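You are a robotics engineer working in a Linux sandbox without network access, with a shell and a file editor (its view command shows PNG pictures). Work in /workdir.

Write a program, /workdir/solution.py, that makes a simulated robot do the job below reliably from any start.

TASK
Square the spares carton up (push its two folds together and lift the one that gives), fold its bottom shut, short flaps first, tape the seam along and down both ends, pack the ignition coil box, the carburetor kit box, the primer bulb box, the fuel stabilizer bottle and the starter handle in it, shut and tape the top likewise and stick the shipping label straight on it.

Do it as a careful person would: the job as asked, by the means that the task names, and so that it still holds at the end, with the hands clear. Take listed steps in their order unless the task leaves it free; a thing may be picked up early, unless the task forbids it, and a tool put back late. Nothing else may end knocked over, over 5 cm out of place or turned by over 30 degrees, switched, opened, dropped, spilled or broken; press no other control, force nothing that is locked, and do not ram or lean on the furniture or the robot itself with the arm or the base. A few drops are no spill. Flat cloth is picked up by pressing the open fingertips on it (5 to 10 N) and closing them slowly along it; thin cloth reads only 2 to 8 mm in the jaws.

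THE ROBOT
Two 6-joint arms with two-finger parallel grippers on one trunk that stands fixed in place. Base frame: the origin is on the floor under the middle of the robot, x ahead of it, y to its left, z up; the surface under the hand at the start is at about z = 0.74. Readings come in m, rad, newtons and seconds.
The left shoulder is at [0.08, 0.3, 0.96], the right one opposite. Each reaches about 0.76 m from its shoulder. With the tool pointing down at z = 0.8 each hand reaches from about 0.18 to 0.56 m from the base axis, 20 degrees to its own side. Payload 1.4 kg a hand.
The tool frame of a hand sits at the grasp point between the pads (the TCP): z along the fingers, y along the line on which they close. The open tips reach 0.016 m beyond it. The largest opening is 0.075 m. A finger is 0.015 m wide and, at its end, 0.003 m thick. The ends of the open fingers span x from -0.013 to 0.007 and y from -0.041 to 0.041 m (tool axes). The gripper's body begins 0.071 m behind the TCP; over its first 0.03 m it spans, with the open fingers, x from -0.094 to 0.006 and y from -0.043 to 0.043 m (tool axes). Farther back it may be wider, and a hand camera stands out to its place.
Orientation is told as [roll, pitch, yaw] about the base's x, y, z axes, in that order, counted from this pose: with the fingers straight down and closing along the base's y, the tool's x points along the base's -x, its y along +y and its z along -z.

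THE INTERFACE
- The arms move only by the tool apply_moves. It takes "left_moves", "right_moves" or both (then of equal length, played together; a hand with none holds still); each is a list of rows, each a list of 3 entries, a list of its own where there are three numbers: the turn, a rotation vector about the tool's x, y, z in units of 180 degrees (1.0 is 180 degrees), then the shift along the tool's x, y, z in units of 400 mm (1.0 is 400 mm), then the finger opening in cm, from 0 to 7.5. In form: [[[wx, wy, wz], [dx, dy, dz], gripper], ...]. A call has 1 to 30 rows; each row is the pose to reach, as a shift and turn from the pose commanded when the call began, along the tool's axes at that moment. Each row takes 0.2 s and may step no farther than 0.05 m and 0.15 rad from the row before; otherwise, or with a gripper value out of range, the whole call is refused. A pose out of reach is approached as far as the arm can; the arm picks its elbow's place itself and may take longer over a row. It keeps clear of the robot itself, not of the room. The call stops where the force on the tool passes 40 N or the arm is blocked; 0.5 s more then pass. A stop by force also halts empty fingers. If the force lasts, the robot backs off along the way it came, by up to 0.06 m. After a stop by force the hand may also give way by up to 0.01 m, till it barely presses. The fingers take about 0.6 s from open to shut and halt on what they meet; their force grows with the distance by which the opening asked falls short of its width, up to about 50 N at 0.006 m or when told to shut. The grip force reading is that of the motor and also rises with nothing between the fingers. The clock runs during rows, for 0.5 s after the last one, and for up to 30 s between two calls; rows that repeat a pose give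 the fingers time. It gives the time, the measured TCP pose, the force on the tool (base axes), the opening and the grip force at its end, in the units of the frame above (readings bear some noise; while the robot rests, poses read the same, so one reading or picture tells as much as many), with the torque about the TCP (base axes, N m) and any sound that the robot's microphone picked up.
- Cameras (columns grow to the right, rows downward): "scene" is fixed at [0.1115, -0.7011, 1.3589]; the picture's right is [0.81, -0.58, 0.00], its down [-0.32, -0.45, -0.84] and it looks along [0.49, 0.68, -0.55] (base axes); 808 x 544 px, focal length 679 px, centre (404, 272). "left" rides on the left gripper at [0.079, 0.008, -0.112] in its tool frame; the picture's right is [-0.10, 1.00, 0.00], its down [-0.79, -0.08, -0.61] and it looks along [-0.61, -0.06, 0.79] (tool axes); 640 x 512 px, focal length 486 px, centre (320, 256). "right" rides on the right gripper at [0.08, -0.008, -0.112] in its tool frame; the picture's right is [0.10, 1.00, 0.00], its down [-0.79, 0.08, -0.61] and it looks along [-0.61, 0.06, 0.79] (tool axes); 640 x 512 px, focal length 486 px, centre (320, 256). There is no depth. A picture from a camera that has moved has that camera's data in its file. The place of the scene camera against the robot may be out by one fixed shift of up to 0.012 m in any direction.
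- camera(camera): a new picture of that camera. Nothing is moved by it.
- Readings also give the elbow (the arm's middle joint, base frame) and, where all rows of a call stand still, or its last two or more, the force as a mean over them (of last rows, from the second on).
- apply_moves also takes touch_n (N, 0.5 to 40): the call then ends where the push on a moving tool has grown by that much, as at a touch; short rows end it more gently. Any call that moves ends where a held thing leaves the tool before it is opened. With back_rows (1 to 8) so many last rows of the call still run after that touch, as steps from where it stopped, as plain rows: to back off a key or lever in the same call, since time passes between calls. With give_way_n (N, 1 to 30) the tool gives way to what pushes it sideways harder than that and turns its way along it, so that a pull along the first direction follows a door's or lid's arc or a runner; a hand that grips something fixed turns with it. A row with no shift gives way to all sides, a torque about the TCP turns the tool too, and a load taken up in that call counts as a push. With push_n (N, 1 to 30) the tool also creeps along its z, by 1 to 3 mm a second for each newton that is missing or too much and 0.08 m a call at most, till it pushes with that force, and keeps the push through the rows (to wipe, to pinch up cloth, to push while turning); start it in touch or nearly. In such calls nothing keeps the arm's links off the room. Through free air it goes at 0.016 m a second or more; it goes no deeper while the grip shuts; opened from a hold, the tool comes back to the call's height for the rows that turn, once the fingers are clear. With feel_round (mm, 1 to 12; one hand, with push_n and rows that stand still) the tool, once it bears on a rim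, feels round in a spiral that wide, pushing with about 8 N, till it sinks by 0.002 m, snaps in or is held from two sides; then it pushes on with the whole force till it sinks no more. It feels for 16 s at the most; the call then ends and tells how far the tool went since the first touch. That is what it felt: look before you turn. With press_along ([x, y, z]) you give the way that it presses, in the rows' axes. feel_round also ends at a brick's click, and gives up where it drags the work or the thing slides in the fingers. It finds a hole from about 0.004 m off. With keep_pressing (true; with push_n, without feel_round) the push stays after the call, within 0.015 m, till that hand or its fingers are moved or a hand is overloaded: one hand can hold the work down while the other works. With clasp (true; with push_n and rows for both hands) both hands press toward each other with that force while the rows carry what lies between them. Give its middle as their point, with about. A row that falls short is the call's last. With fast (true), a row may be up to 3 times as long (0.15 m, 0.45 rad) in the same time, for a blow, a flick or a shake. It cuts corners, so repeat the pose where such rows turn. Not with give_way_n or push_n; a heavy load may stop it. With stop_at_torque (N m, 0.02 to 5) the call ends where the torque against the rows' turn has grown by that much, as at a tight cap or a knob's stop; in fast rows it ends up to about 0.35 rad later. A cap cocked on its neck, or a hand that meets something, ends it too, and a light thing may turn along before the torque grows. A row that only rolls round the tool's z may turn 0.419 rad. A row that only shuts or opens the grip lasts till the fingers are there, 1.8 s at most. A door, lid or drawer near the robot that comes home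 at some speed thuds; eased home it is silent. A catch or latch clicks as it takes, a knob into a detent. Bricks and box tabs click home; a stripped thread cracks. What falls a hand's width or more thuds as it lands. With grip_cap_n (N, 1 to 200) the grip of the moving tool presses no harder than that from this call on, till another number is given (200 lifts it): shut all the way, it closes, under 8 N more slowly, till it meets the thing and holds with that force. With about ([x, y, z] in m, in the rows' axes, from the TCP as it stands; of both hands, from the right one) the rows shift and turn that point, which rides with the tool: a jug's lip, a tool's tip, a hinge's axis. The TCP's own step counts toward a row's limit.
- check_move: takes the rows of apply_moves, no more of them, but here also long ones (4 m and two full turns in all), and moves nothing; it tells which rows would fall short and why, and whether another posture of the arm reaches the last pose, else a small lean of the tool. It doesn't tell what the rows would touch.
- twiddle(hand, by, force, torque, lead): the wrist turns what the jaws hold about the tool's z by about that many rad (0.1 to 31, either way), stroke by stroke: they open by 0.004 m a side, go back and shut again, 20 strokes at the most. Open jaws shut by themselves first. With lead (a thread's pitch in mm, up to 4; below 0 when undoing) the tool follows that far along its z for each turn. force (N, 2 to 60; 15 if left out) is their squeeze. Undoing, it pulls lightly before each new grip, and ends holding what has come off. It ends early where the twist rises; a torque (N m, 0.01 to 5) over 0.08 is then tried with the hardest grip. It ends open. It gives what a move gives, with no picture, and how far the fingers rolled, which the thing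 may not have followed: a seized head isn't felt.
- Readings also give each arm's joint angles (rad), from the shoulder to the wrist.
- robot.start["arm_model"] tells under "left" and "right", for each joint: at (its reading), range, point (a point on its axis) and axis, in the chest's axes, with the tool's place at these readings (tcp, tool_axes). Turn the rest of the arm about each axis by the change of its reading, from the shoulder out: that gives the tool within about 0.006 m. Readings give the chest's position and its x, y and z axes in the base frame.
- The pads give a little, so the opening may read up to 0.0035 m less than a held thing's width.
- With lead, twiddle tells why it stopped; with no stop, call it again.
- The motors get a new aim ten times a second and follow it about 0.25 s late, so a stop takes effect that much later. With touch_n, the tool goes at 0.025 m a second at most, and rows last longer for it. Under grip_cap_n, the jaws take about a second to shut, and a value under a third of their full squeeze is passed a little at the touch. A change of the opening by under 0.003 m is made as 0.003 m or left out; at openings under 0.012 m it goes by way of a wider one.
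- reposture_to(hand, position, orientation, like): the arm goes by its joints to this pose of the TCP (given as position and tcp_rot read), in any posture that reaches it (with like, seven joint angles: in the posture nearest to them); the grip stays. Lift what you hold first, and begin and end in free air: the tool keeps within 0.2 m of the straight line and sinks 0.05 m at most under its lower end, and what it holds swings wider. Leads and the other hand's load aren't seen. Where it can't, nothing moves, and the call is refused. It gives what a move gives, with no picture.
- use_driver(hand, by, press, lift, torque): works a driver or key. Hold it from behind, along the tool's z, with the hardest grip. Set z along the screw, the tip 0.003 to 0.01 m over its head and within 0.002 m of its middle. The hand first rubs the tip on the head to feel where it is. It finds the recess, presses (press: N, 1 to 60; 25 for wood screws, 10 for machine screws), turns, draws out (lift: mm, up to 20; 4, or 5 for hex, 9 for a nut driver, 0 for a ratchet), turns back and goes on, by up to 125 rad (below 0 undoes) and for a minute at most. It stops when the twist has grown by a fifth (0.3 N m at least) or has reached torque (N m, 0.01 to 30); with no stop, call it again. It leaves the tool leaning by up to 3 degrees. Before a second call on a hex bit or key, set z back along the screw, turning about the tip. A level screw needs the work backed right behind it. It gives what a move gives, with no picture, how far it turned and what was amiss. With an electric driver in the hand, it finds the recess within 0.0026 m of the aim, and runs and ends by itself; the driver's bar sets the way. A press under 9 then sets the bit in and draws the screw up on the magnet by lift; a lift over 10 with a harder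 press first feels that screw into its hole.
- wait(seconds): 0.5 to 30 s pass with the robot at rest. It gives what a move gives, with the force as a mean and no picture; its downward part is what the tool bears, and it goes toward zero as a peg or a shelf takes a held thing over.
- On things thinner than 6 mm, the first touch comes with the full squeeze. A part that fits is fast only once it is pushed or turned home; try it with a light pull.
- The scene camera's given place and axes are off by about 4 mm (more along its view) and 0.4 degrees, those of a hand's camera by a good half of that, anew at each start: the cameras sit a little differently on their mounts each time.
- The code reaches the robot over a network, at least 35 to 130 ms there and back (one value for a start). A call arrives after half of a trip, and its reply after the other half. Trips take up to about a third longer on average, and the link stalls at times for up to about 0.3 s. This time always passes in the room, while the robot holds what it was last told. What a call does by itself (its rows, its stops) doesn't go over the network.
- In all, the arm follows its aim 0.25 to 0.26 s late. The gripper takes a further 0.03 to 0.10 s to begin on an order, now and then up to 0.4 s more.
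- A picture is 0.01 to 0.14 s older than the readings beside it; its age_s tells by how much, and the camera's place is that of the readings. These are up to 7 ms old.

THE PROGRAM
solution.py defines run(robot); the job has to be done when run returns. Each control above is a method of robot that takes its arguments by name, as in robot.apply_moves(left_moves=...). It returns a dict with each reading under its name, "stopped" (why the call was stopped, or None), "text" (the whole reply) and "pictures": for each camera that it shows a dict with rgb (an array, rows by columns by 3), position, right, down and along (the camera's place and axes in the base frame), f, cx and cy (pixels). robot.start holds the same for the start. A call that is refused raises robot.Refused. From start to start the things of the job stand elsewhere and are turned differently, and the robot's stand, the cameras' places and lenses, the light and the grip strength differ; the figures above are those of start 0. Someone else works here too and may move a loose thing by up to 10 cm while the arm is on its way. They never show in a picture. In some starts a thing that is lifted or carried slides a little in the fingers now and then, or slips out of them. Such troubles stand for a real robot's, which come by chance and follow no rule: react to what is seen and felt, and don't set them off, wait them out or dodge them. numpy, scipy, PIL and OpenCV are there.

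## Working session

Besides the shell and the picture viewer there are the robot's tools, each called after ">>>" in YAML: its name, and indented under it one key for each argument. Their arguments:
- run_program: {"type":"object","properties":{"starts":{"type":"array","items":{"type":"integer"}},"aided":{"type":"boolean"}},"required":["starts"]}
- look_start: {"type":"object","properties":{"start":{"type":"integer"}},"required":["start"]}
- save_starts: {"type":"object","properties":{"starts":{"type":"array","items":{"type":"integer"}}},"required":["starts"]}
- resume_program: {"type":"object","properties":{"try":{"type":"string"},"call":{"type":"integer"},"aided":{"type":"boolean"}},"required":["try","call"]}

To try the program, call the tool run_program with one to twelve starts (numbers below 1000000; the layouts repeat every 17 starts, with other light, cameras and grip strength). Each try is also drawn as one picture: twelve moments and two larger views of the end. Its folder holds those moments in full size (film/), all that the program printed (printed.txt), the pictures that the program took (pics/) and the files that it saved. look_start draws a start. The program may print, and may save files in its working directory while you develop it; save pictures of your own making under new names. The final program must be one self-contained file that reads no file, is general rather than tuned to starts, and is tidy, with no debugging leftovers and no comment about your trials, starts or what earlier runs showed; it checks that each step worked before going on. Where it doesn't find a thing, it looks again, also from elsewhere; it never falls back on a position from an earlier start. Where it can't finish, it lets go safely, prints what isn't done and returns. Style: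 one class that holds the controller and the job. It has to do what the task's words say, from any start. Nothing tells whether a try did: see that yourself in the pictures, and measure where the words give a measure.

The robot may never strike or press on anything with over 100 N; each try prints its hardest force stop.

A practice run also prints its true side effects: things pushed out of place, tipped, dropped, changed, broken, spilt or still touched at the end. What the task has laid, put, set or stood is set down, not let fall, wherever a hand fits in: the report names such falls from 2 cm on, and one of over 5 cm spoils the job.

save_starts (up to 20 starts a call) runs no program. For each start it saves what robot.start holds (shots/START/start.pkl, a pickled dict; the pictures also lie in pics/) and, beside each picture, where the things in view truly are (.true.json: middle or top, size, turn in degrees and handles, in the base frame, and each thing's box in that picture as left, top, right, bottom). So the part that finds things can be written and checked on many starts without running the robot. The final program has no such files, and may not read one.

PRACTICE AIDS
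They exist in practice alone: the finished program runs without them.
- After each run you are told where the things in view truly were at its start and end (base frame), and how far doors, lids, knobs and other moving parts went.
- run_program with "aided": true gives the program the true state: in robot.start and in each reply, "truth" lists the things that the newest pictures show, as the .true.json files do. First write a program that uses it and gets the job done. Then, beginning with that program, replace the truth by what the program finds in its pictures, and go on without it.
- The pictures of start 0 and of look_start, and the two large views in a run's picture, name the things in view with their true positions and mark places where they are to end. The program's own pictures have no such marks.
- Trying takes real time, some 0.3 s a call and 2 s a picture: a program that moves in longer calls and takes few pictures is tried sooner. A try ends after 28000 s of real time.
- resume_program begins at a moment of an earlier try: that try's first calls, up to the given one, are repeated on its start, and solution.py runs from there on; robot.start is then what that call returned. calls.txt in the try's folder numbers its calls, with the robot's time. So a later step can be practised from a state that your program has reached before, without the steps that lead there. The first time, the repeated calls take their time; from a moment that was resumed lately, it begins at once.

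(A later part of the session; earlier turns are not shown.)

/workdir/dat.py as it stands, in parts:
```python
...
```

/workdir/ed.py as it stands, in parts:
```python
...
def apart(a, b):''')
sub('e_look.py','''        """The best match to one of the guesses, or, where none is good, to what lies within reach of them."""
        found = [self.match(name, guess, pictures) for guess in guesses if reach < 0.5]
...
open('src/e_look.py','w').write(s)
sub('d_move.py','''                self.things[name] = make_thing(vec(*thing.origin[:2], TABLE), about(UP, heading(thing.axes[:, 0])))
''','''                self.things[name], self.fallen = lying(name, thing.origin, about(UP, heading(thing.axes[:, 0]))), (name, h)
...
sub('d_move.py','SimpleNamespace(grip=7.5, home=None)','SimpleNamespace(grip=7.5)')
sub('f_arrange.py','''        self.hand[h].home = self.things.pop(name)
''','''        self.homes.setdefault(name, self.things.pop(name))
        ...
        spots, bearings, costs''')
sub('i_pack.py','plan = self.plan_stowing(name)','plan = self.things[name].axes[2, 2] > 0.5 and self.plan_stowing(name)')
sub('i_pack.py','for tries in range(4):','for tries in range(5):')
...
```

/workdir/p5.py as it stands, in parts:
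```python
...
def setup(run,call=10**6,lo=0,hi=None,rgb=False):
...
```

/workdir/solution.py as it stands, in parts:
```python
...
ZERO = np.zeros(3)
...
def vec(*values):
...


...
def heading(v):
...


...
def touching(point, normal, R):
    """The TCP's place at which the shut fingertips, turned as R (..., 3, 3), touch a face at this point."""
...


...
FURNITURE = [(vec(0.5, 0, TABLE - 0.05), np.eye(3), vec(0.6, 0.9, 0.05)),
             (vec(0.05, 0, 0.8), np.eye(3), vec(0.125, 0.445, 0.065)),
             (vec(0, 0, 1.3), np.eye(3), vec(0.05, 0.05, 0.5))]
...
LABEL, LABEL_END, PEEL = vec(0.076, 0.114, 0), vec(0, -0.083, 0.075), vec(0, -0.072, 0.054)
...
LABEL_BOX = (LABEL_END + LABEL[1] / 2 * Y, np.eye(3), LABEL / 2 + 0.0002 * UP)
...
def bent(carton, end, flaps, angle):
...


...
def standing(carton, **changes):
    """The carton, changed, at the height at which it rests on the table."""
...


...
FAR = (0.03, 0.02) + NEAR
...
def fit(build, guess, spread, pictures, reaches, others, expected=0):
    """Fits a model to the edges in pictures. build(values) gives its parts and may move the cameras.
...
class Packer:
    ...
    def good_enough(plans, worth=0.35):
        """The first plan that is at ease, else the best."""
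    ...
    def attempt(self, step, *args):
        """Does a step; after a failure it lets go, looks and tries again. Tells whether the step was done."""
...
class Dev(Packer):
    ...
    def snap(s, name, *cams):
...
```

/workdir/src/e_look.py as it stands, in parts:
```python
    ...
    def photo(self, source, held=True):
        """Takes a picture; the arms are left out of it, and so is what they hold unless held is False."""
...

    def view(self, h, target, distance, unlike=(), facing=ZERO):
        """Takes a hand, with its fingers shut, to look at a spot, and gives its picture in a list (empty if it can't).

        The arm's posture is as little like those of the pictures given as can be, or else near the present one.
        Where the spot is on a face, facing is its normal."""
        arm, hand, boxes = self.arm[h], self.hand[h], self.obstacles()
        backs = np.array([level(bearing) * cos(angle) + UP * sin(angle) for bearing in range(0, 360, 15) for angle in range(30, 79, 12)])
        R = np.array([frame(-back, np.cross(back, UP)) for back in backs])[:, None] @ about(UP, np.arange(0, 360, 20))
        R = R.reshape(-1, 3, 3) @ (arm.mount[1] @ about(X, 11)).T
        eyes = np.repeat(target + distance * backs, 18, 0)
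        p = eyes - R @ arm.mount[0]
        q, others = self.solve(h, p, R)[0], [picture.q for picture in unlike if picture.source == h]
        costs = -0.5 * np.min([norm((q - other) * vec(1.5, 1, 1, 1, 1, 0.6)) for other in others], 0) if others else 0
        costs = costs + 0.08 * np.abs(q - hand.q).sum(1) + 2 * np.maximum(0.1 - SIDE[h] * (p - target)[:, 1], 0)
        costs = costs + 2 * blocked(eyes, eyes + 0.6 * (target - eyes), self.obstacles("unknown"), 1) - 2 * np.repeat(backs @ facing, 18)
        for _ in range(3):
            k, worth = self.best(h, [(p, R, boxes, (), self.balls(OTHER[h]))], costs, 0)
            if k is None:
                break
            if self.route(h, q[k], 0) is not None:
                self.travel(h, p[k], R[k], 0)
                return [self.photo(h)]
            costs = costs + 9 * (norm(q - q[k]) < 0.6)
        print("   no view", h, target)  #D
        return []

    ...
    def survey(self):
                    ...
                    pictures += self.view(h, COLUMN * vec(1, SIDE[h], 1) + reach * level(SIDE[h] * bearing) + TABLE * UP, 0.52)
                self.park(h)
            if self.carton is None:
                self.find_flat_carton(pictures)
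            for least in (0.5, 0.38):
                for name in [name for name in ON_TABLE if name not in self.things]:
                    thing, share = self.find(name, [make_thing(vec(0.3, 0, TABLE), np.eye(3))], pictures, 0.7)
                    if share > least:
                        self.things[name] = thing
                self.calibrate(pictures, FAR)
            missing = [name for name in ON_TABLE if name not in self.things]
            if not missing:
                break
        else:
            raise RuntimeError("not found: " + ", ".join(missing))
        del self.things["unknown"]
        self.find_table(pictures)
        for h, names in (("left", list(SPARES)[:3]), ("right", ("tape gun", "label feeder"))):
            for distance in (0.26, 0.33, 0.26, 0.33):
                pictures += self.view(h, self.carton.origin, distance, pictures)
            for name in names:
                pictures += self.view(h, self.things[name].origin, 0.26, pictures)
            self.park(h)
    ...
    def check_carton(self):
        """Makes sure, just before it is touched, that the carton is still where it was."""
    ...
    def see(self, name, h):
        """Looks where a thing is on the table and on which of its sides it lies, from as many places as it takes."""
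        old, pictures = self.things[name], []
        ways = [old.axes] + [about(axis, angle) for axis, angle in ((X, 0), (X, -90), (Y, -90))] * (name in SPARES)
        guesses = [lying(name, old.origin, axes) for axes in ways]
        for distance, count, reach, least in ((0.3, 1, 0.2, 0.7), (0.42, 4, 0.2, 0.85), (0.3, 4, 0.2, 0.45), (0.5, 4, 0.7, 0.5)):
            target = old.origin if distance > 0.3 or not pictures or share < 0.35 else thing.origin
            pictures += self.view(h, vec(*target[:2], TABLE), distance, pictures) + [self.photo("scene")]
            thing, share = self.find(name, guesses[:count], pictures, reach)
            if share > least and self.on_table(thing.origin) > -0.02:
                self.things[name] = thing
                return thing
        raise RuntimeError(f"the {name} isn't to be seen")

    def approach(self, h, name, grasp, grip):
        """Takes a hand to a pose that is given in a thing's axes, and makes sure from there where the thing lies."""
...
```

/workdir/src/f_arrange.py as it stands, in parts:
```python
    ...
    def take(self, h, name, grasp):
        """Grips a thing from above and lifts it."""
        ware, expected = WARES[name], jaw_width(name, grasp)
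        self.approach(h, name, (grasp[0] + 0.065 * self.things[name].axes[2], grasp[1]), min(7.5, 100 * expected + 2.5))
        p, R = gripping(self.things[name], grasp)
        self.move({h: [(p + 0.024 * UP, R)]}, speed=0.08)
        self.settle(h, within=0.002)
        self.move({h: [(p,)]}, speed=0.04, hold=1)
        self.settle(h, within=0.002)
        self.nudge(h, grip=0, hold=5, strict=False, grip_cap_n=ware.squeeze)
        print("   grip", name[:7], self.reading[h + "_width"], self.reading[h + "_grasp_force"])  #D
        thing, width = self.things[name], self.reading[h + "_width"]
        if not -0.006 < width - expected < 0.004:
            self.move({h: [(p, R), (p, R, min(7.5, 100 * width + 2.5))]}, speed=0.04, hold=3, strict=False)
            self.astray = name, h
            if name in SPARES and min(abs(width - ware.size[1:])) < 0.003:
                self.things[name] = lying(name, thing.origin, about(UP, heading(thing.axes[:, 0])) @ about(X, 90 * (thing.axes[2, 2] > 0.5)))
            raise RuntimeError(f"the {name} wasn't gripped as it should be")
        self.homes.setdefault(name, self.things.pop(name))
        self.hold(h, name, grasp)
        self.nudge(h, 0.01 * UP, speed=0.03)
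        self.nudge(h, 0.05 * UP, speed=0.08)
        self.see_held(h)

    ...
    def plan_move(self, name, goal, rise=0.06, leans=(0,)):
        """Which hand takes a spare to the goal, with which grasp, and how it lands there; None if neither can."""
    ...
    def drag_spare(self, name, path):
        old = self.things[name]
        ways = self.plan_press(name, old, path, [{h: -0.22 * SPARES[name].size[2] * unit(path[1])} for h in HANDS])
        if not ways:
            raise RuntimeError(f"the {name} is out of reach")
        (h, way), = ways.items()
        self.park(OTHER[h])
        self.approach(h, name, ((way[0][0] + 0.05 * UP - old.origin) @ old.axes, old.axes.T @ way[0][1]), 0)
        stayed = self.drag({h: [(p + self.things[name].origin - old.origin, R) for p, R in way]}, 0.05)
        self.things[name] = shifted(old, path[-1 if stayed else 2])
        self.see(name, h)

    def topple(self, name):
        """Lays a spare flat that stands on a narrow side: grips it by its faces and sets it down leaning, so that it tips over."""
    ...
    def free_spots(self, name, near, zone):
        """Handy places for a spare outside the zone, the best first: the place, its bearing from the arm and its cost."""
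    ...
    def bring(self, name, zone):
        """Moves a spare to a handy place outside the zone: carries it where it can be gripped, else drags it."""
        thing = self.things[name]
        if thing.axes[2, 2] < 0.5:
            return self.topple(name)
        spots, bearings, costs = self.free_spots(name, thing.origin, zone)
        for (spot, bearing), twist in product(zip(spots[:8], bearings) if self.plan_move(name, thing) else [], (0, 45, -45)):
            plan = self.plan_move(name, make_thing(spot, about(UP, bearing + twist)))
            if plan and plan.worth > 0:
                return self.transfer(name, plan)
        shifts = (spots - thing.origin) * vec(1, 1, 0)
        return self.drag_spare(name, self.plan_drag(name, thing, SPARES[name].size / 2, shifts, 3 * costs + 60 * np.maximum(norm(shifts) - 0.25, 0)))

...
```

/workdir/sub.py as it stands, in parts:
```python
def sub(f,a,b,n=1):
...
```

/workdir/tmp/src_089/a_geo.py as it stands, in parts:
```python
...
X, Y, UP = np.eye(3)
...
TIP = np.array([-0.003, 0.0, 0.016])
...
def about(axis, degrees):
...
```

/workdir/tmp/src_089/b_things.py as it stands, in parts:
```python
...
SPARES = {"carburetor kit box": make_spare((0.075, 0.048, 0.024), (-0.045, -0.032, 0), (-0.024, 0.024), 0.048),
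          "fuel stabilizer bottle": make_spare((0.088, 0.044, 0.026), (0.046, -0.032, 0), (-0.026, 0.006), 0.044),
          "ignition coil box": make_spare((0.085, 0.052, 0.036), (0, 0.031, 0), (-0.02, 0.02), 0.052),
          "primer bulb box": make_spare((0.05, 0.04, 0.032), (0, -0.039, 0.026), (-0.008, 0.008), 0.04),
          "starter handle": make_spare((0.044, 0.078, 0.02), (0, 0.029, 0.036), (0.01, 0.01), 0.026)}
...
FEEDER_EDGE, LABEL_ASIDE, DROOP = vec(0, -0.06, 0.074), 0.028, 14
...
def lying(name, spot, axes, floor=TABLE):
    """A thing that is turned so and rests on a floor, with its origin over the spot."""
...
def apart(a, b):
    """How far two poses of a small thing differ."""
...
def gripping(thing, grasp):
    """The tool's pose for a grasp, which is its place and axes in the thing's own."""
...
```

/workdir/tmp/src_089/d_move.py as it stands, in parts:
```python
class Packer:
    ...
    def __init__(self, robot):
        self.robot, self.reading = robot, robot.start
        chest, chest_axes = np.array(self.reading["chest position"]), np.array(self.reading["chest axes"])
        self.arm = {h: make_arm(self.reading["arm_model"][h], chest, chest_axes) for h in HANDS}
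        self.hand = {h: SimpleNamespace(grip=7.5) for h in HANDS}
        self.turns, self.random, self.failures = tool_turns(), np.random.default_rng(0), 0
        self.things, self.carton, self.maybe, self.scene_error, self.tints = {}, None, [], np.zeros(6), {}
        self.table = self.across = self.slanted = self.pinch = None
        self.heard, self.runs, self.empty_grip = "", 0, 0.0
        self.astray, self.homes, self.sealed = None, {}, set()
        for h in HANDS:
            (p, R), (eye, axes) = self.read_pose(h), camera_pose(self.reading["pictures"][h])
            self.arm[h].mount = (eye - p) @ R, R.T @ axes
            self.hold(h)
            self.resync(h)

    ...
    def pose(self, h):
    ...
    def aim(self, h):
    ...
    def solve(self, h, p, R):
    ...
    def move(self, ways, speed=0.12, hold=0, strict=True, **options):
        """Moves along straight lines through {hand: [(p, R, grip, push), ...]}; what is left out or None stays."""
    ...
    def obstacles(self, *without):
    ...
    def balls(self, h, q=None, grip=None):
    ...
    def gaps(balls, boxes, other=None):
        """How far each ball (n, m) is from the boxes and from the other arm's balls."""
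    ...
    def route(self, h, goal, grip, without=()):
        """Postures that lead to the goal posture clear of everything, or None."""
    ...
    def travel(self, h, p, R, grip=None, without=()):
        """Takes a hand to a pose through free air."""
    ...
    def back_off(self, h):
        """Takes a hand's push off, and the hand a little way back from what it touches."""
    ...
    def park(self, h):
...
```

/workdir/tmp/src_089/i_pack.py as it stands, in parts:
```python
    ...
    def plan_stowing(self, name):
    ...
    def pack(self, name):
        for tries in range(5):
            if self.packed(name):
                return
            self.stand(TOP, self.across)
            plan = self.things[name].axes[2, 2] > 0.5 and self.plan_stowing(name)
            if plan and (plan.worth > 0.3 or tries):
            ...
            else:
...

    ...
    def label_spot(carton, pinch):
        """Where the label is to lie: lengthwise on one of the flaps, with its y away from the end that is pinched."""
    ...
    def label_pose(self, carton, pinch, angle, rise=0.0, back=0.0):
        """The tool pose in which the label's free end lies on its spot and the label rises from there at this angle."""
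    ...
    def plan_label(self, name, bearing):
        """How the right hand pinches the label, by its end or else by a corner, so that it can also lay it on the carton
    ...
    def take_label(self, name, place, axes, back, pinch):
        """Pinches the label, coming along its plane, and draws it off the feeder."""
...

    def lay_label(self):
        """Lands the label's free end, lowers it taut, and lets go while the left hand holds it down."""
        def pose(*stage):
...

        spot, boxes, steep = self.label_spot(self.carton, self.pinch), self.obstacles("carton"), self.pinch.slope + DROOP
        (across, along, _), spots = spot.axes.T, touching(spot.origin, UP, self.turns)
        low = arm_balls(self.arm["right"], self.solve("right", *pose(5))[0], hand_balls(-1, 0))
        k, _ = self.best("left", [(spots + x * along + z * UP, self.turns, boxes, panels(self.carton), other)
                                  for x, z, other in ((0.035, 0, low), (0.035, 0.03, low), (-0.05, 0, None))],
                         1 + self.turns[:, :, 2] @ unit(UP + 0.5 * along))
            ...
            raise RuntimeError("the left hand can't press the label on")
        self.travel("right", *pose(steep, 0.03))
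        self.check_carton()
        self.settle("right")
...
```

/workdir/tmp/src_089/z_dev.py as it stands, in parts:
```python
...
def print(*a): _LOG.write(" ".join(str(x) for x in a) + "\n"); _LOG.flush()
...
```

View /workdir/v/a.png

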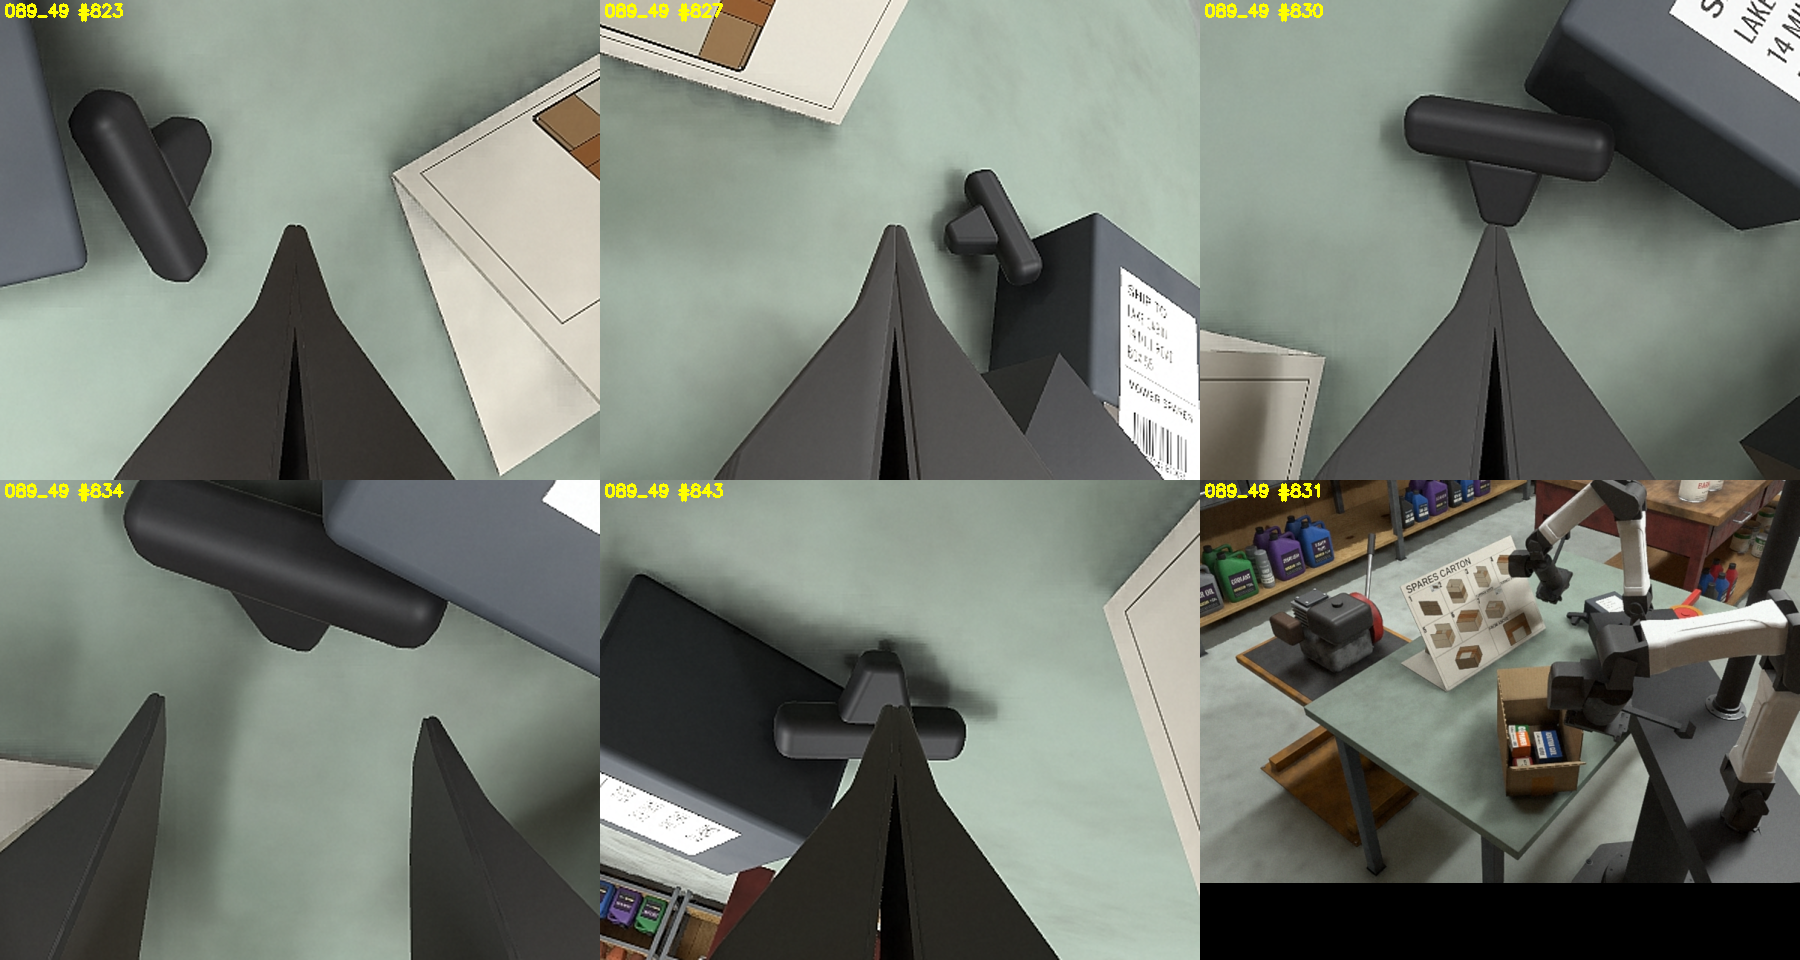

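```bash
cd /workdir && python3 - <<'E'
from sub import sub
sub('e_look.py','''            self.things[name] = thing
        elif apart(self.see(name, h), old) < 0.015:
            self.travel(h, *gripping(self.things[name], grasp), grip)
        else:
            raise RuntimeError(f"the {name} wasn't where it had been")
''','''            self.things[name] = thing
            return
        self.doubts[name] += 1
        if apart(self.see(name, h), old) > 0.015:
            raise RuntimeError(f"the {name} wasn't where it had been")
        self.travel(h, *gripping(self.things[name], grasp), grip)
''')
sub('e_look.py','''            if share > least and self.on_table''','''            if share > least - 0.02 * self.failures and self.on_table''')
sub('d_move.py','''        self.astray, self.homes, self.sealed = None, {}, set()''','''        self.astray, self.doubts, self.homes, self.sealed = None, Counter(), {}, set()''')
sub('f_arrange.py','''            self.astray = name, h
            if name''','''            self.astray, self.doubts[name] = (name, h), self.doubts[name] + 1
            if name''')
sub('f_arrange.py','''        self.homes.setdefault(name, self.things.pop(name))
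''','''        self.homes.setdefault(name, self.things.pop(name))
        self.doubts[name] = 0
''')
sub('f_arrange.py','''        self.approach(h, name, ((way[0][0] + 0.05 * UP - old.origin) @ old.axes, old.axes.T @ way[0][1]), 0)
''','''        if self.doubts.pop(name, 0) > 1:
            self.travel(h, way[0][0] + 0.05 * UP, way[0][1], 0)
        else:
            self.approach(h, name, ((way[0][0] + 0.05 * UP - old.origin) @ old.axes, old.axes.T @ way[0][1]), 0)
''')
sub('f_arrange.py','''        """Moves a spare to a handy place outside the zone: carries it where it can be gripped, else drags it."""
        thing = self.things[name]
        if thing.axes[2, 2] < 0.5:
            return self.topple(name)
        spots, bearings, costs = self.free_spots(name, thing.origin, zone)
        for (spot, bearing), twist in product(zip(spots[:8], bearings) if self.plan_move(name, thing) else [], (0, 45, -45)):''','''        """Moves a spare to a handy place outside the zone: carries it where it can be gripped, else drags it.

        One that can't be made out may lean on something; pressed on and dragged, it comes to lie flat."""
        thing, clear = self.things[name], self.doubts[name] < 2
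        if thing.axes[2, 2] < 0.5:
            if clear:
                return self.topple(name)
            thing = self.things[name] = lying(name, thing.origin + thing.axes @ SPARES[name].middle, np.eye(3))
        spots, bearings, costs = self.free_spots(name, thing.origin, zone)
        for (spot, bearing), twist in product(zip(spots[:8], bearings) if clear and self.plan_move(name, thing) else [], (0, 45, -45)):''')
sub('i_pack.py','''            plan = self.things[name].axes[2, 2] > 0.5 and self.plan_stowing(name)''','''            plan = self.things[name].axes[2, 2] > 0.5 and self.doubts[name] < 2 and self.plan_stowing(name)''')
E
head -20 src/a_geo.py; cat rs.sh; awk '/MARK taping the top/,/MARK labelling/' runs/089_start66/log.txt | cut -c1-200; ls runs/089_start66/ | grep -E "label|pinch|peel|over"
```

```text
"""Squares a flat carton up, shuts and tapes its bottom, packs it, shuts and tapes its top and labels it."""
import re
from functools import cache, reduce
from itertools import product
from types import SimpleNamespace

import cv2
import numpy as np
from scipy.spatial.transform import Rotation

HANDS = ("left", "right")
SIDE = {"left": 1, "right": -1}
OTHER = {"left": "right", "right": "left"}
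X, Y, UP = np.eye(3)
ZERO = np.zeros(3)
DOWN = np.diag([-1.0, 1.0, -1.0])
CUBE = np.array(list(product((-1, 0, 1), repeat=3)))
TABLE = 0.74

# The arms: which of the seven readings are real joints, how stiff they are (N m / rad), the lag that
#!/bin/bash
# rs.sh RUN CALL "first step words" N  -> solution.py continues N steps from there
cat > e34.py <<F
def run(robot):
    d = Dev(robot, state=('$1',$2))
    steps = d.steps(); i = next(i for i, s in enumerate(steps) if "$3" in s[0])
    try: $5; d.work(steps[i:i+$4])
    except Exception: print(traceback.format_exc()[-900:])
    d.snap("end")
F
sed -i 's/try: ; /try: /' e34.py; ./b2.sh e34.py
MARK taping the top call 1587 t 2595.2 cpu 191
   label plan 80 False -inf
   label plan 70 False -inf
   label plan 60 False -inf
   label plan 50 False -inf
   label plan 40 False -inf
   label plan 30 (np.int64(60), np.int64(42), np.int64(180), np.int64(28)) -2.38
   label plan 20 (np.int64(60), np.int64(42), np.int64(180), np.int64(28)) -2.48
   carry [0.39 0.  ] -4 [-0. -0.  1.] 0.83
   find carton #1600 -8 6 -0 mm 7.3 deg sk 90/91 0.90 269 | 32 2 -0 mm 7.7 deg sk 89/91 0.46 226
   find leaflet #1600 -4 -3 mm -0.3 deg 0.48 105 | -4 -4 mm -0.4 deg 0.48 105
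   carry [0.39 0.  ] 30 [ 0. -0.  1.] 0.83
   find carton #1613 -12 6 -0 mm 14.0 deg sk 90/91 0.89 279 | -12 6 -0 mm 14.0 deg sk 90/91 0.87 279
   find leaflet #1613 -7 -11 mm -2.2 deg 0.51 63 | 0 3 mm 0.3 deg 0.43 67
   approach label f -3 3 mm 0.1 deg -> -5 3 mm 0.9 deg dz 2 0.98 58 []
== at label #1624 unseen
  #1624 t=2652.6 l pt [0.275 0.457 1.035] e [ 2.2  7.7 -1.6] deg [0.1 0.  0.1] F [0.3, -0.6, 0.6] w 0.0 37.7
  #1624 t=2652.6 r pt [ 0.    -0.498  0.815] e [-5.7 -3.5 -1.5] deg [-0.7  0.3  0.3] F [-0.6, -0.5, -0.1] w 0.0301 0.1
   label grip 0.0018 49.6 38.8
== pinched #1627 unseen
  #1627 t=2654.7 l pt [0.275 0.457 1.035] e [ 2.2  7.7 -1.6] deg [0.1 0.  0.1] F [0.0, -1.4, -0.3] w 0.0 37.1
  #1627 t=2654.7 r pt [ 0.002 -0.499  0.825] e [-4.2 -5.   8.2] deg [-0.9 -0.5 -0.4] F [-5.8, -0.4, 7.8] w 0.0018 49.6
== peeled #1630 unseen
  #1630 t=2657.4 l pt [0.275 0.456 1.035] e [ 2.1  7.7 -2.1] deg [0.  0.2 0.1] F [-0.4, 0.2, -0.9] w 0.0 36.9
  #1630 t=2657.4 r pt [-0.031 -0.448  0.869] e [ -7.3 -19.6  -1.1] deg [-4.6  0.3 -3. ] F [0.6, -3.5, -1.4] w 0.0 47.3
== over spot #1638 at [0.388 0.003 0.79 ] x 26.0 z [-0. -0.  1.] skew 91 bot [? ? ? ?] top [90 90 90 90]
  #1638 t=2671.0 l pt [0.275 0.457 1.036] e [ 2.4  8.2 -1.2] deg [0.1 0.  0.2] F [0.1, -0.4, -0.2] w 0.0 36.9
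  #1638 t=2671.0 r pt [ 0.396 -0.053  0.936] e [0.3 0.4 0.1] deg [0.1 0.3 0. ] F [0.5, -0.5, 0.7] w 0.0 47.9
== labelled #1651 at [0.379 0.011 0.79 ] x 28.5 z [0. 0. 1.] skew 91 bot [? ? ? ?] top [90 90 90 90]
  #1651 t=2715.1 l pt [ 0.367 -0.062  0.88 ] e [-0.   3.3 -9.3] deg [ 0.9  0.7 -0. ] F [-0.2, -0.4, -0.7] w 0.0 37.1
  #1651 t=2715.1 r pt [ 0.274 -0.45   1.04 ] e [ 1.4 -1.6  2.8] deg [-0.1 -0.2 -0.2] F [-0.1, 0.5, 0.6] w 0.0101 0.0
MARK labelling the carton call 1651 t 2715.1 cpu 199
s01_handover_scene.jpg
s03_over_scene.jpg
s47_at label_right.jpg
s47_at label_scene.jpg
s48_pinched_right.jpg
s48_pinched_scene.jpg
s49_peeled_right.jpg
s49_peeled_scene.jpg
s50_over spot_left.jpg
s50_over spot_right.jpg
s50_over spot_scene.jpg
s51_labelled_left.jpg
s51_labelled_scene.jpg
```

```bash
cd /workdir && sed -i 's/^from functools import cache, reduce/from collections import Counter\nfrom functools import cache, reduce/' src/a_geo.py; python3 mont.py v/a.png 3 0.9 runs/089_start66/s47*right.jpg runs/089_start66/s48*right.jpg runs/089_start66/s49*right.jpg runs/089_start66/s50*right.jpg runs/089_start58/s*over\ spot_right.jpg runs/089_start53/s*over\ spot_right.jpg
```

```text
(no output)
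```

View /workdir/v/a.png

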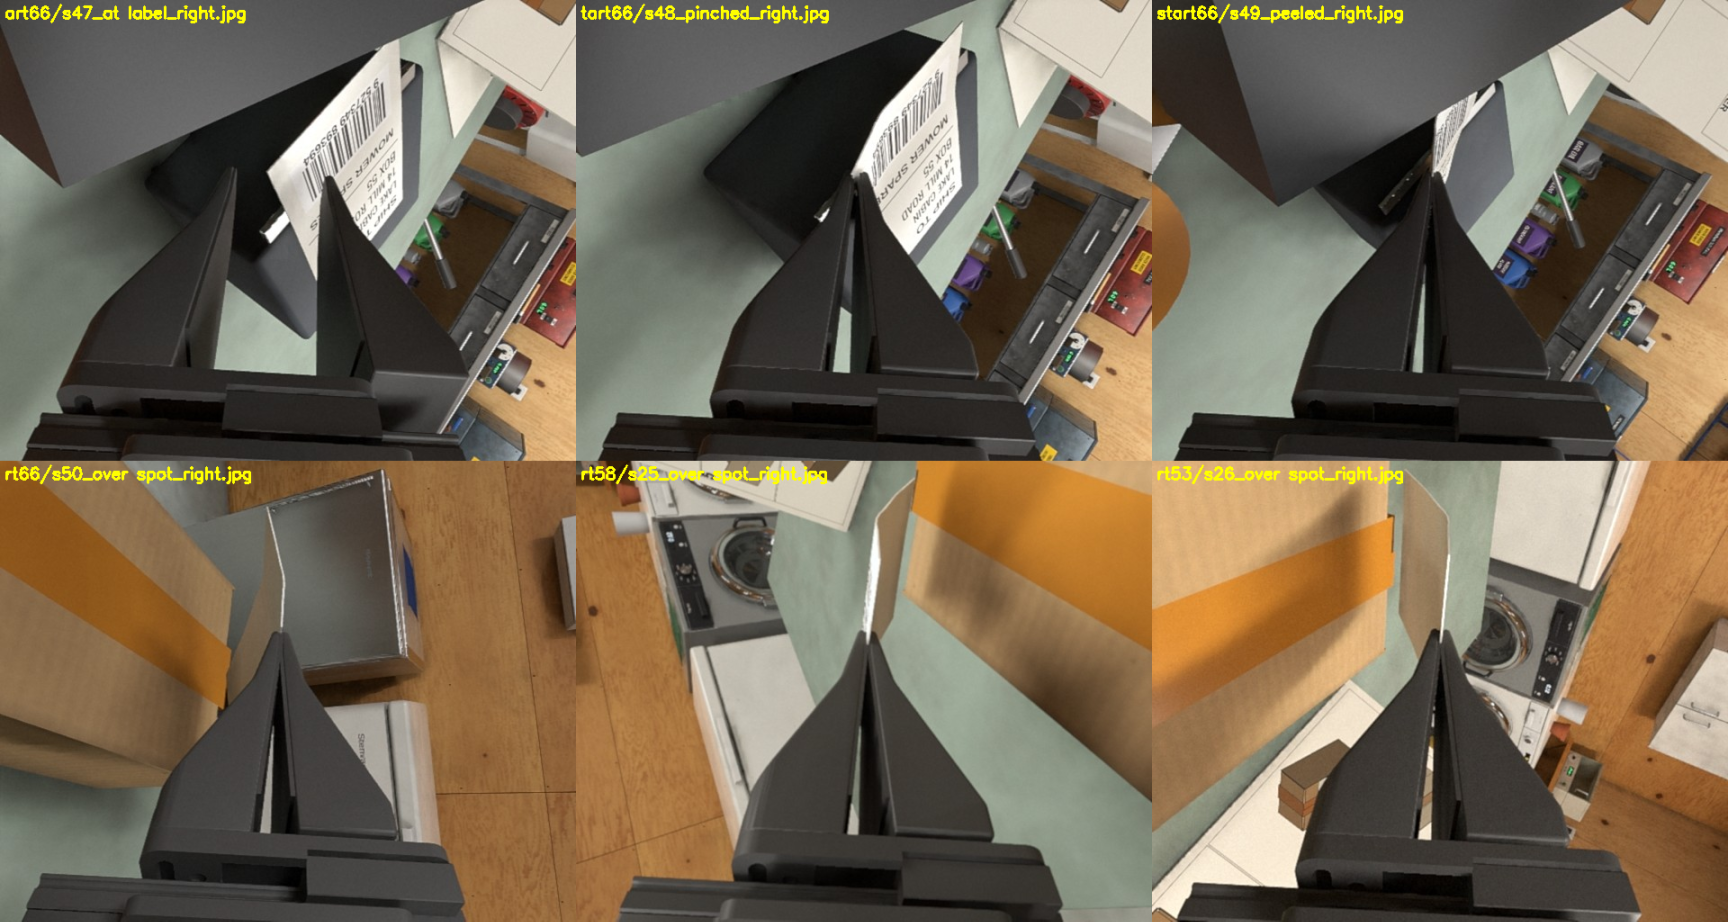

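```bash
cd /workdir && cat > p38.py <<'E'
from p5 import *
for run,n in (('089_start53',865),('089_start56',882)):
    P,_=setup(run,n,lo=9999); h='right'; hand=P.hand[h]
    p,R=P.label_pose(P.carton,P.pinch,P.pinch.slope+DROOP,0.03); g,m=P.solve(h,p,R)
    print(run,'start',hand.q.round(2),'margin',P.solve(h,*P.aim(h))[1],'goal',g.round(2),m, P.pinch.slope)
    b=P.balls(h,np.array([hand.q,g[0]])); gp=P.gaps(b,P.obstacles(),P.balls('left')); print(gp.min(1),gp.argmin(1),len(hand.held),gp.shape)
    print([P.route(h,g[0],0) is not None for _ in range(6)]); print(P.arm[h].range.T)
    print(P.aim(h)[0],p, P.things['label feeder'].origin)
E
python3 p38.py; grep -A12 "no free way" runs/089_start53/log.txt | cut -c1-160 | head -20
```

```text
089_start53 start [-0.49 -0.56  2.87  0.14  1.38  1.34] margin [0.1869] goal [[ 0.37  0.21  2.21 -0.07  0.73  0.93]] [0.6937] 28
[0.0449 0.0936] [52  0] 0 (2, 68)
[True, True, True, True, True, True]
[[-2.5831 -1.5359  0.0349 -1.5359  0.0349 -2.0595]
 [ 3.0194  2.0595  3.0543  1.5359  3.1067  2.0595]]
[ 0.3036 -0.342   0.8805] [ 0.3514 -0.021   0.9433] [ 0.4518 -0.3735  0.7394]
089_start56 start [-0.19 -0.16  2.8  -0.33  1.46  1.47] margin [0.2543] goal [[ 0.38  0.21  2.24 -0.09  0.73  0.94]] [0.6996] 28
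[0.0605 0.0936] [1 1] 0 (2, 68)
[True, True, True, True, True, True]
[[-2.5831 -1.5359  0.0349 -1.5359  0.0349 -2.0595]
 [ 3.0194  2.0595  3.0543  1.5359  3.1067  2.0595]]
[ 0.3871 -0.299   0.8766] [ 0.3544 -0.0235  0.9433] [ 0.5397 -0.3094  0.7369]
Trouble: the right hand found no free way
    at travel:1022 < lay_label:2181 < label:2211 < attempt:2261 #865
== trouble #866 at [0.394 0.    0.79 ] x -101.2 z [0. 0. 1.] skew 88 bot [? ? ? ?] top [90 ? 90 90]
   find carton #872 -7 -1 -0 mm -0.6 deg sk 89/88 0.94 132
== over spot #882 at [0.395 0.    0.79 ] x -101.2 z [-0.  0.  1.] skew 88 bot [? ? 90 ?] top [90 90 90 90]
  #882 t=1389.7 l pt [0.244 0.156 0.995] e [-3.6  4.2  0.6] deg [0.4 0.3 0.2] F [0.3, 0.1, 1.0] w 0.0 26.9
  #882 t=1389.7 r pt [ 0.357 -0.009  0.935] e [ 0.9  1.  -0.3] deg [-0.1 -0.5  0.1] F [0.7, -0.1, -0.3] w 0.0 49.9
== labelled #895 at [ 0.394 -0.     0.79 ] x -101.3 z [-0. -0.  1.] skew 88 bot [? ? 90 ?] top [90 89 90 89]
  #895 t=1430.7 l pt [ 0.377 -0.041  0.883] e [ 2.   3.6 -6.4] deg [ 0.7  0.5 -0.4] F [-0.6, -0.2, -1.2] w 0.0 27.2
  #895 t=1430.7 r pt [ 0.272 -0.451  1.037] e [-0.3 -1.8  0.4] deg [-0.1 -0.1 -0.3] F [0.7, -0.6, -0.2] w 0.0102 0.0
MARK labelling the carton call 895 t 1430.7 cpu 105
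   find carton #900 -6 1 -0 mm -0.9 deg sk 88/88 0.94 260
   label seen [-0.0049 -0.0003  0.2319] 1.0 106 -11.0
```

```bash
cd /workdir && cat > p38.py <<'E'
from p5 import *
for run,n in (('089_start53',865),('089_start56',882)):
    P,_=setup(run,n,lo=9999); h='right'; hand=P.hand[h]; pinch=P.pinch
    hanging = np.array(list(product((-0.025 - pinch.aside, 0.025 - pinch.aside), (0.04, 0.07, 0.1), [0]))) @ about(X, pinch.slope + DROOP)
    hand.held = np.c_[hanging @ pinch.axes + TIP, np.full(6, 0.015)]
    p,R=P.label_pose(P.carton,P.pinch,P.pinch.slope+DROOP,0.03); g,m=P.solve(h,p,R)
    b=P.balls(h,np.array([hand.q,g[0]])); gp=P.gaps(b,P.obstacles(),P.balls('left')); print(gp.min(1),gp.argmin(1),len(hand.held),gp.shape)
    print(P.gaps(b,P.obstacles()).min(1), P.gaps(b,[],P.balls('left')).min(1), P.aim('left')[0])
    print([P.route(h,g[0],0) is not None for _ in range(4)])
P,_=setup('089_start66',1587,lo=9999)
for b in range(40,-50,-10): P.plan_label('label feeder',b)
E
python3 p38.py; awk '/MARK taping the top/,/no free way/' runs/089_start53/log.txt | cut -c1-160
```

```text
[-0.0122  0.0144] [61 62] 6 (2, 74)
[-0.0122  0.0144] [0.0449 0.052 ] [0.2648 0.4434 1.05  ]
[False, False, False, False]
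[0.0023 0.0144] [58 59] 6 (2, 74)
[0.0023 0.0144] [0.052 0.052] [0.2648 0.4434 1.05  ]
[False, False, False, False]
   label plan 40 False -inf
   label plan 30 (np.int64(60), np.int64(42), np.int64(180), np.int64(28)) -2.38
   label plan 20 (np.int64(60), np.int64(42), np.int64(180), np.int64(28)) -2.48
   label plan 10 (np.int64(60), np.int64(42), np.int64(180), np.int64(28)) -2.58
   label plan 0 False -inf
   label plan -10 False -inf
   label plan -20 False -inf
   label plan -30 False -inf
   label plan -40 False -inf
MARK taping the top call 836 t 1325.0 cpu 98
   label plan 80 (np.int64(0), np.int64(49), np.int64(180), np.int64(28)) 0.22
   label plan 70 (np.int64(0), np.int64(49), np.int64(180), np.int64(28)) 0.12
   label plan 60 (np.int64(0), np.int64(49), np.int64(180), np.int64(28)) 0.02
   label plan 50 (np.int64(0), np.int64(49), np.int64(180), np.int64(28)) -0.08
   label plan 40 (np.int64(0), np.int64(49), np.int64(180), np.int64(28)) -0.18
   label plan 30 (np.int64(0), np.int64(49), np.int64(180), np.int64(28)) -0.28
   label plan 20 (np.int64(0), np.int64(49), np.int64(0), np.int64(28)) -0.44
   carry [0.39 0.  ] -100 [-0.  0.  1.] 0.9
   find carton #850 -7 2 -0 mm -0.4 deg sk 88/88 0.89 253 | 16 -30 -0 mm 86.9 deg sk 88/88 0.35 217
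   find tape gu #850 -9 -1 mm -2.1 deg 0.72 43
   approach label f -6 3 mm 0.2 deg -> -5 4 mm 0.1 deg dz -1 0.98 145 []
== at label #859 at [0.394 0.    0.79 ] x -101.2 z [0. 0. 1.] skew 88 bot [? ? ? ?] top [90 ? 90 90]
  #859 t=1366.4 l pt [0.272 0.45  1.034] e [-0.3  1.4 -2.5] deg [-0.5  0.2  0.4] F [0.7, 0.1, -0.2] w 0.0 26.8
  #859 t=1366.4 r pt [ 0.385 -0.359  0.814] e [ 0.8  1.3 -0.4] deg [ 0.3  0.1 -0.1] F [-1.5, 0.2, 0.7] w 0.03 0.1
   label grip 0.0 50.2 39.1
== pinched #862 at [0.394 0.    0.79 ] x -101.2 z [0. 0. 1.] skew 88 bot [? ? ? ?] top [90 ? 90 90]
  #862 t=1368.7 l pt [0.273 0.451 1.034] e [ 0.   1.7 -2.4] deg [-0.5  0.1  0.4] F [0.6, 0.2, 0.5] w 0.0 26.7
  #862 t=1368.7 r pt [ 0.397 -0.362  0.831] e [12.7 -1.3 16.6] deg [-0.3 -3.5  0.4] F [-10.1, -2.5, 10.7] w 0.0 50.2
== peeled #865 at [0.394 0.    0.79 ] x -101.2 z [0. 0. 1.] skew 88 bot [? ? ? ?] top [90 ? 90 90]
  #865 t=1371.6 l pt [0.273 0.451 1.034] e [ 0.   1.7 -2.4] deg [-0.5  0.1  0.4] F [-0.1, 1.0, 0.2] w 0.0 26.3
  #865 t=1371.6 r pt [ 0.313 -0.348  0.868] e [-0.6 -1.  -0.5] deg [-0.4  0.4 -0.3] F [1.2, -1.3, 0.8] w 0.0 49.7
Trouble: the right hand found no free way
```

```bash
cd /workdir && python3 - <<'E'
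from sub import sub
sub('d_move.py','''        for _ in range(3):
            way = self.route(h, goal[0], grip, without) if margin[0] > -0.02 else None
            if way is None:
                break
''','''        for _ in range(3 if margin[0] > -0.02 else 0):
            way = self.route(h, goal[0], grip, without)
            if way is None:
                self.back_off(h)
                continue
''')
sub('e_look.py','''    def view(self, h, target, distance, unlike=(), facing=ZERO):''','''    def view(self, h, target, distance, unlike=(), facing=ZERO, held=True):''')
sub('e_look.py','''                return [self.photo(h)]''','''                return [self.photo(h, held)]''')
sub('i_pack.py','''    def lay_label(self):
''','''    def see_pinch(self):
        """Looks from the left hand how far the label has turned between the fingers, so that it is laid straight all the same."""
        pinch, (p, R), sloped = self.pinch, self.pose("right"), about(X, -self.pinch.slope)

        def sheet(change):
            axes = R @ pinch.axes.T @ sloped @ about(UP, change[2]) @ about(X, -DROOP - change[3])
            return p + R @ TIP + axes @ vec(change[0] - pinch.aside, change[1] + LABEL[1] / 2 - pinch.depth, 0), axes, LABEL_BOX[2]

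        middle, axes, _ = sheet(np.zeros(4))
        pictures = self.view("left", middle, 0.28, facing=axes[:, 2], held=False)
        change, share, seen = max((fit(lambda trial: [([sheet(trial)], "white")], vec(0, 0, twist, 0), vec(0.006, 0.006, 20, 5), pictures,
                                       FAR, FURNITURE) for twist in (0, 18, -18)), key=lambda found: found[1])
        t = self.seen.get("shipping label"); print("   pinch seen", f"#{self.n}", change, round(share, 2), seen, round(heading(sheet(change)[1][:, 0]), 1), t and (t["yaw"], t["tilt"], (t["centre"] - sheet(change)[0]).round(3)))  #D
        if share > 0.6 and seen > 40 and abs(change[2]) > 3:
            pinch.axes = sloped @ about(UP, -change[2]) @ sloped.T @ pinch.axes

    def lay_label(self):
''')
sub('i_pack.py','''        (across, along, _), spots = spot.axes.T, touching(spot.origin, UP, self.turns)
''','''        (across, along, _), spots = spot.axes.T, touching(spot.origin, UP, self.turns)
        self.travel("right", *pose(steep, 0.03))
        self.see_pinch()
''')
sub('i_pack.py','''        self.travel("right", *pose(steep, 0.03))
        self.check_carton()''','''        self.move({"right": [pose(steep, 0.03)]}, speed=0.06)
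        self.check_carton()''')
E
cat > e40.py <<'E'
def run(robot):
    d = Dev(robot)
    try:
        d.attempt(d.begin)
        d.carton = standing(bent(bent(d.across, 0, range(4), 90), 1, range(4), 90))
        plan = d.good_enough((d.plan_label("label feeder", bearing) for bearing in range(80, 19, -10)), 0.7)
        d.carton = plan.place
        d.park("left"); d.take_label("label feeder", *plan.way)
        for k in range(2):
            d.travel("right", *d.label_pose(d.carton, d.pinch, d.pinch.slope + DROOP, 0.03))
            d.see_pinch(); d.snap("held", "left"); print("   spot", heading(d.label_spot(d.carton, d.pinch).axes[:, 0]))
    except Exception: print(traceback.format_exc()[-900:])
E
./b2.sh e40.py; python3 -c "import ast;ast.parse(open('solution.py').read())"
```

```text
(no output)
```

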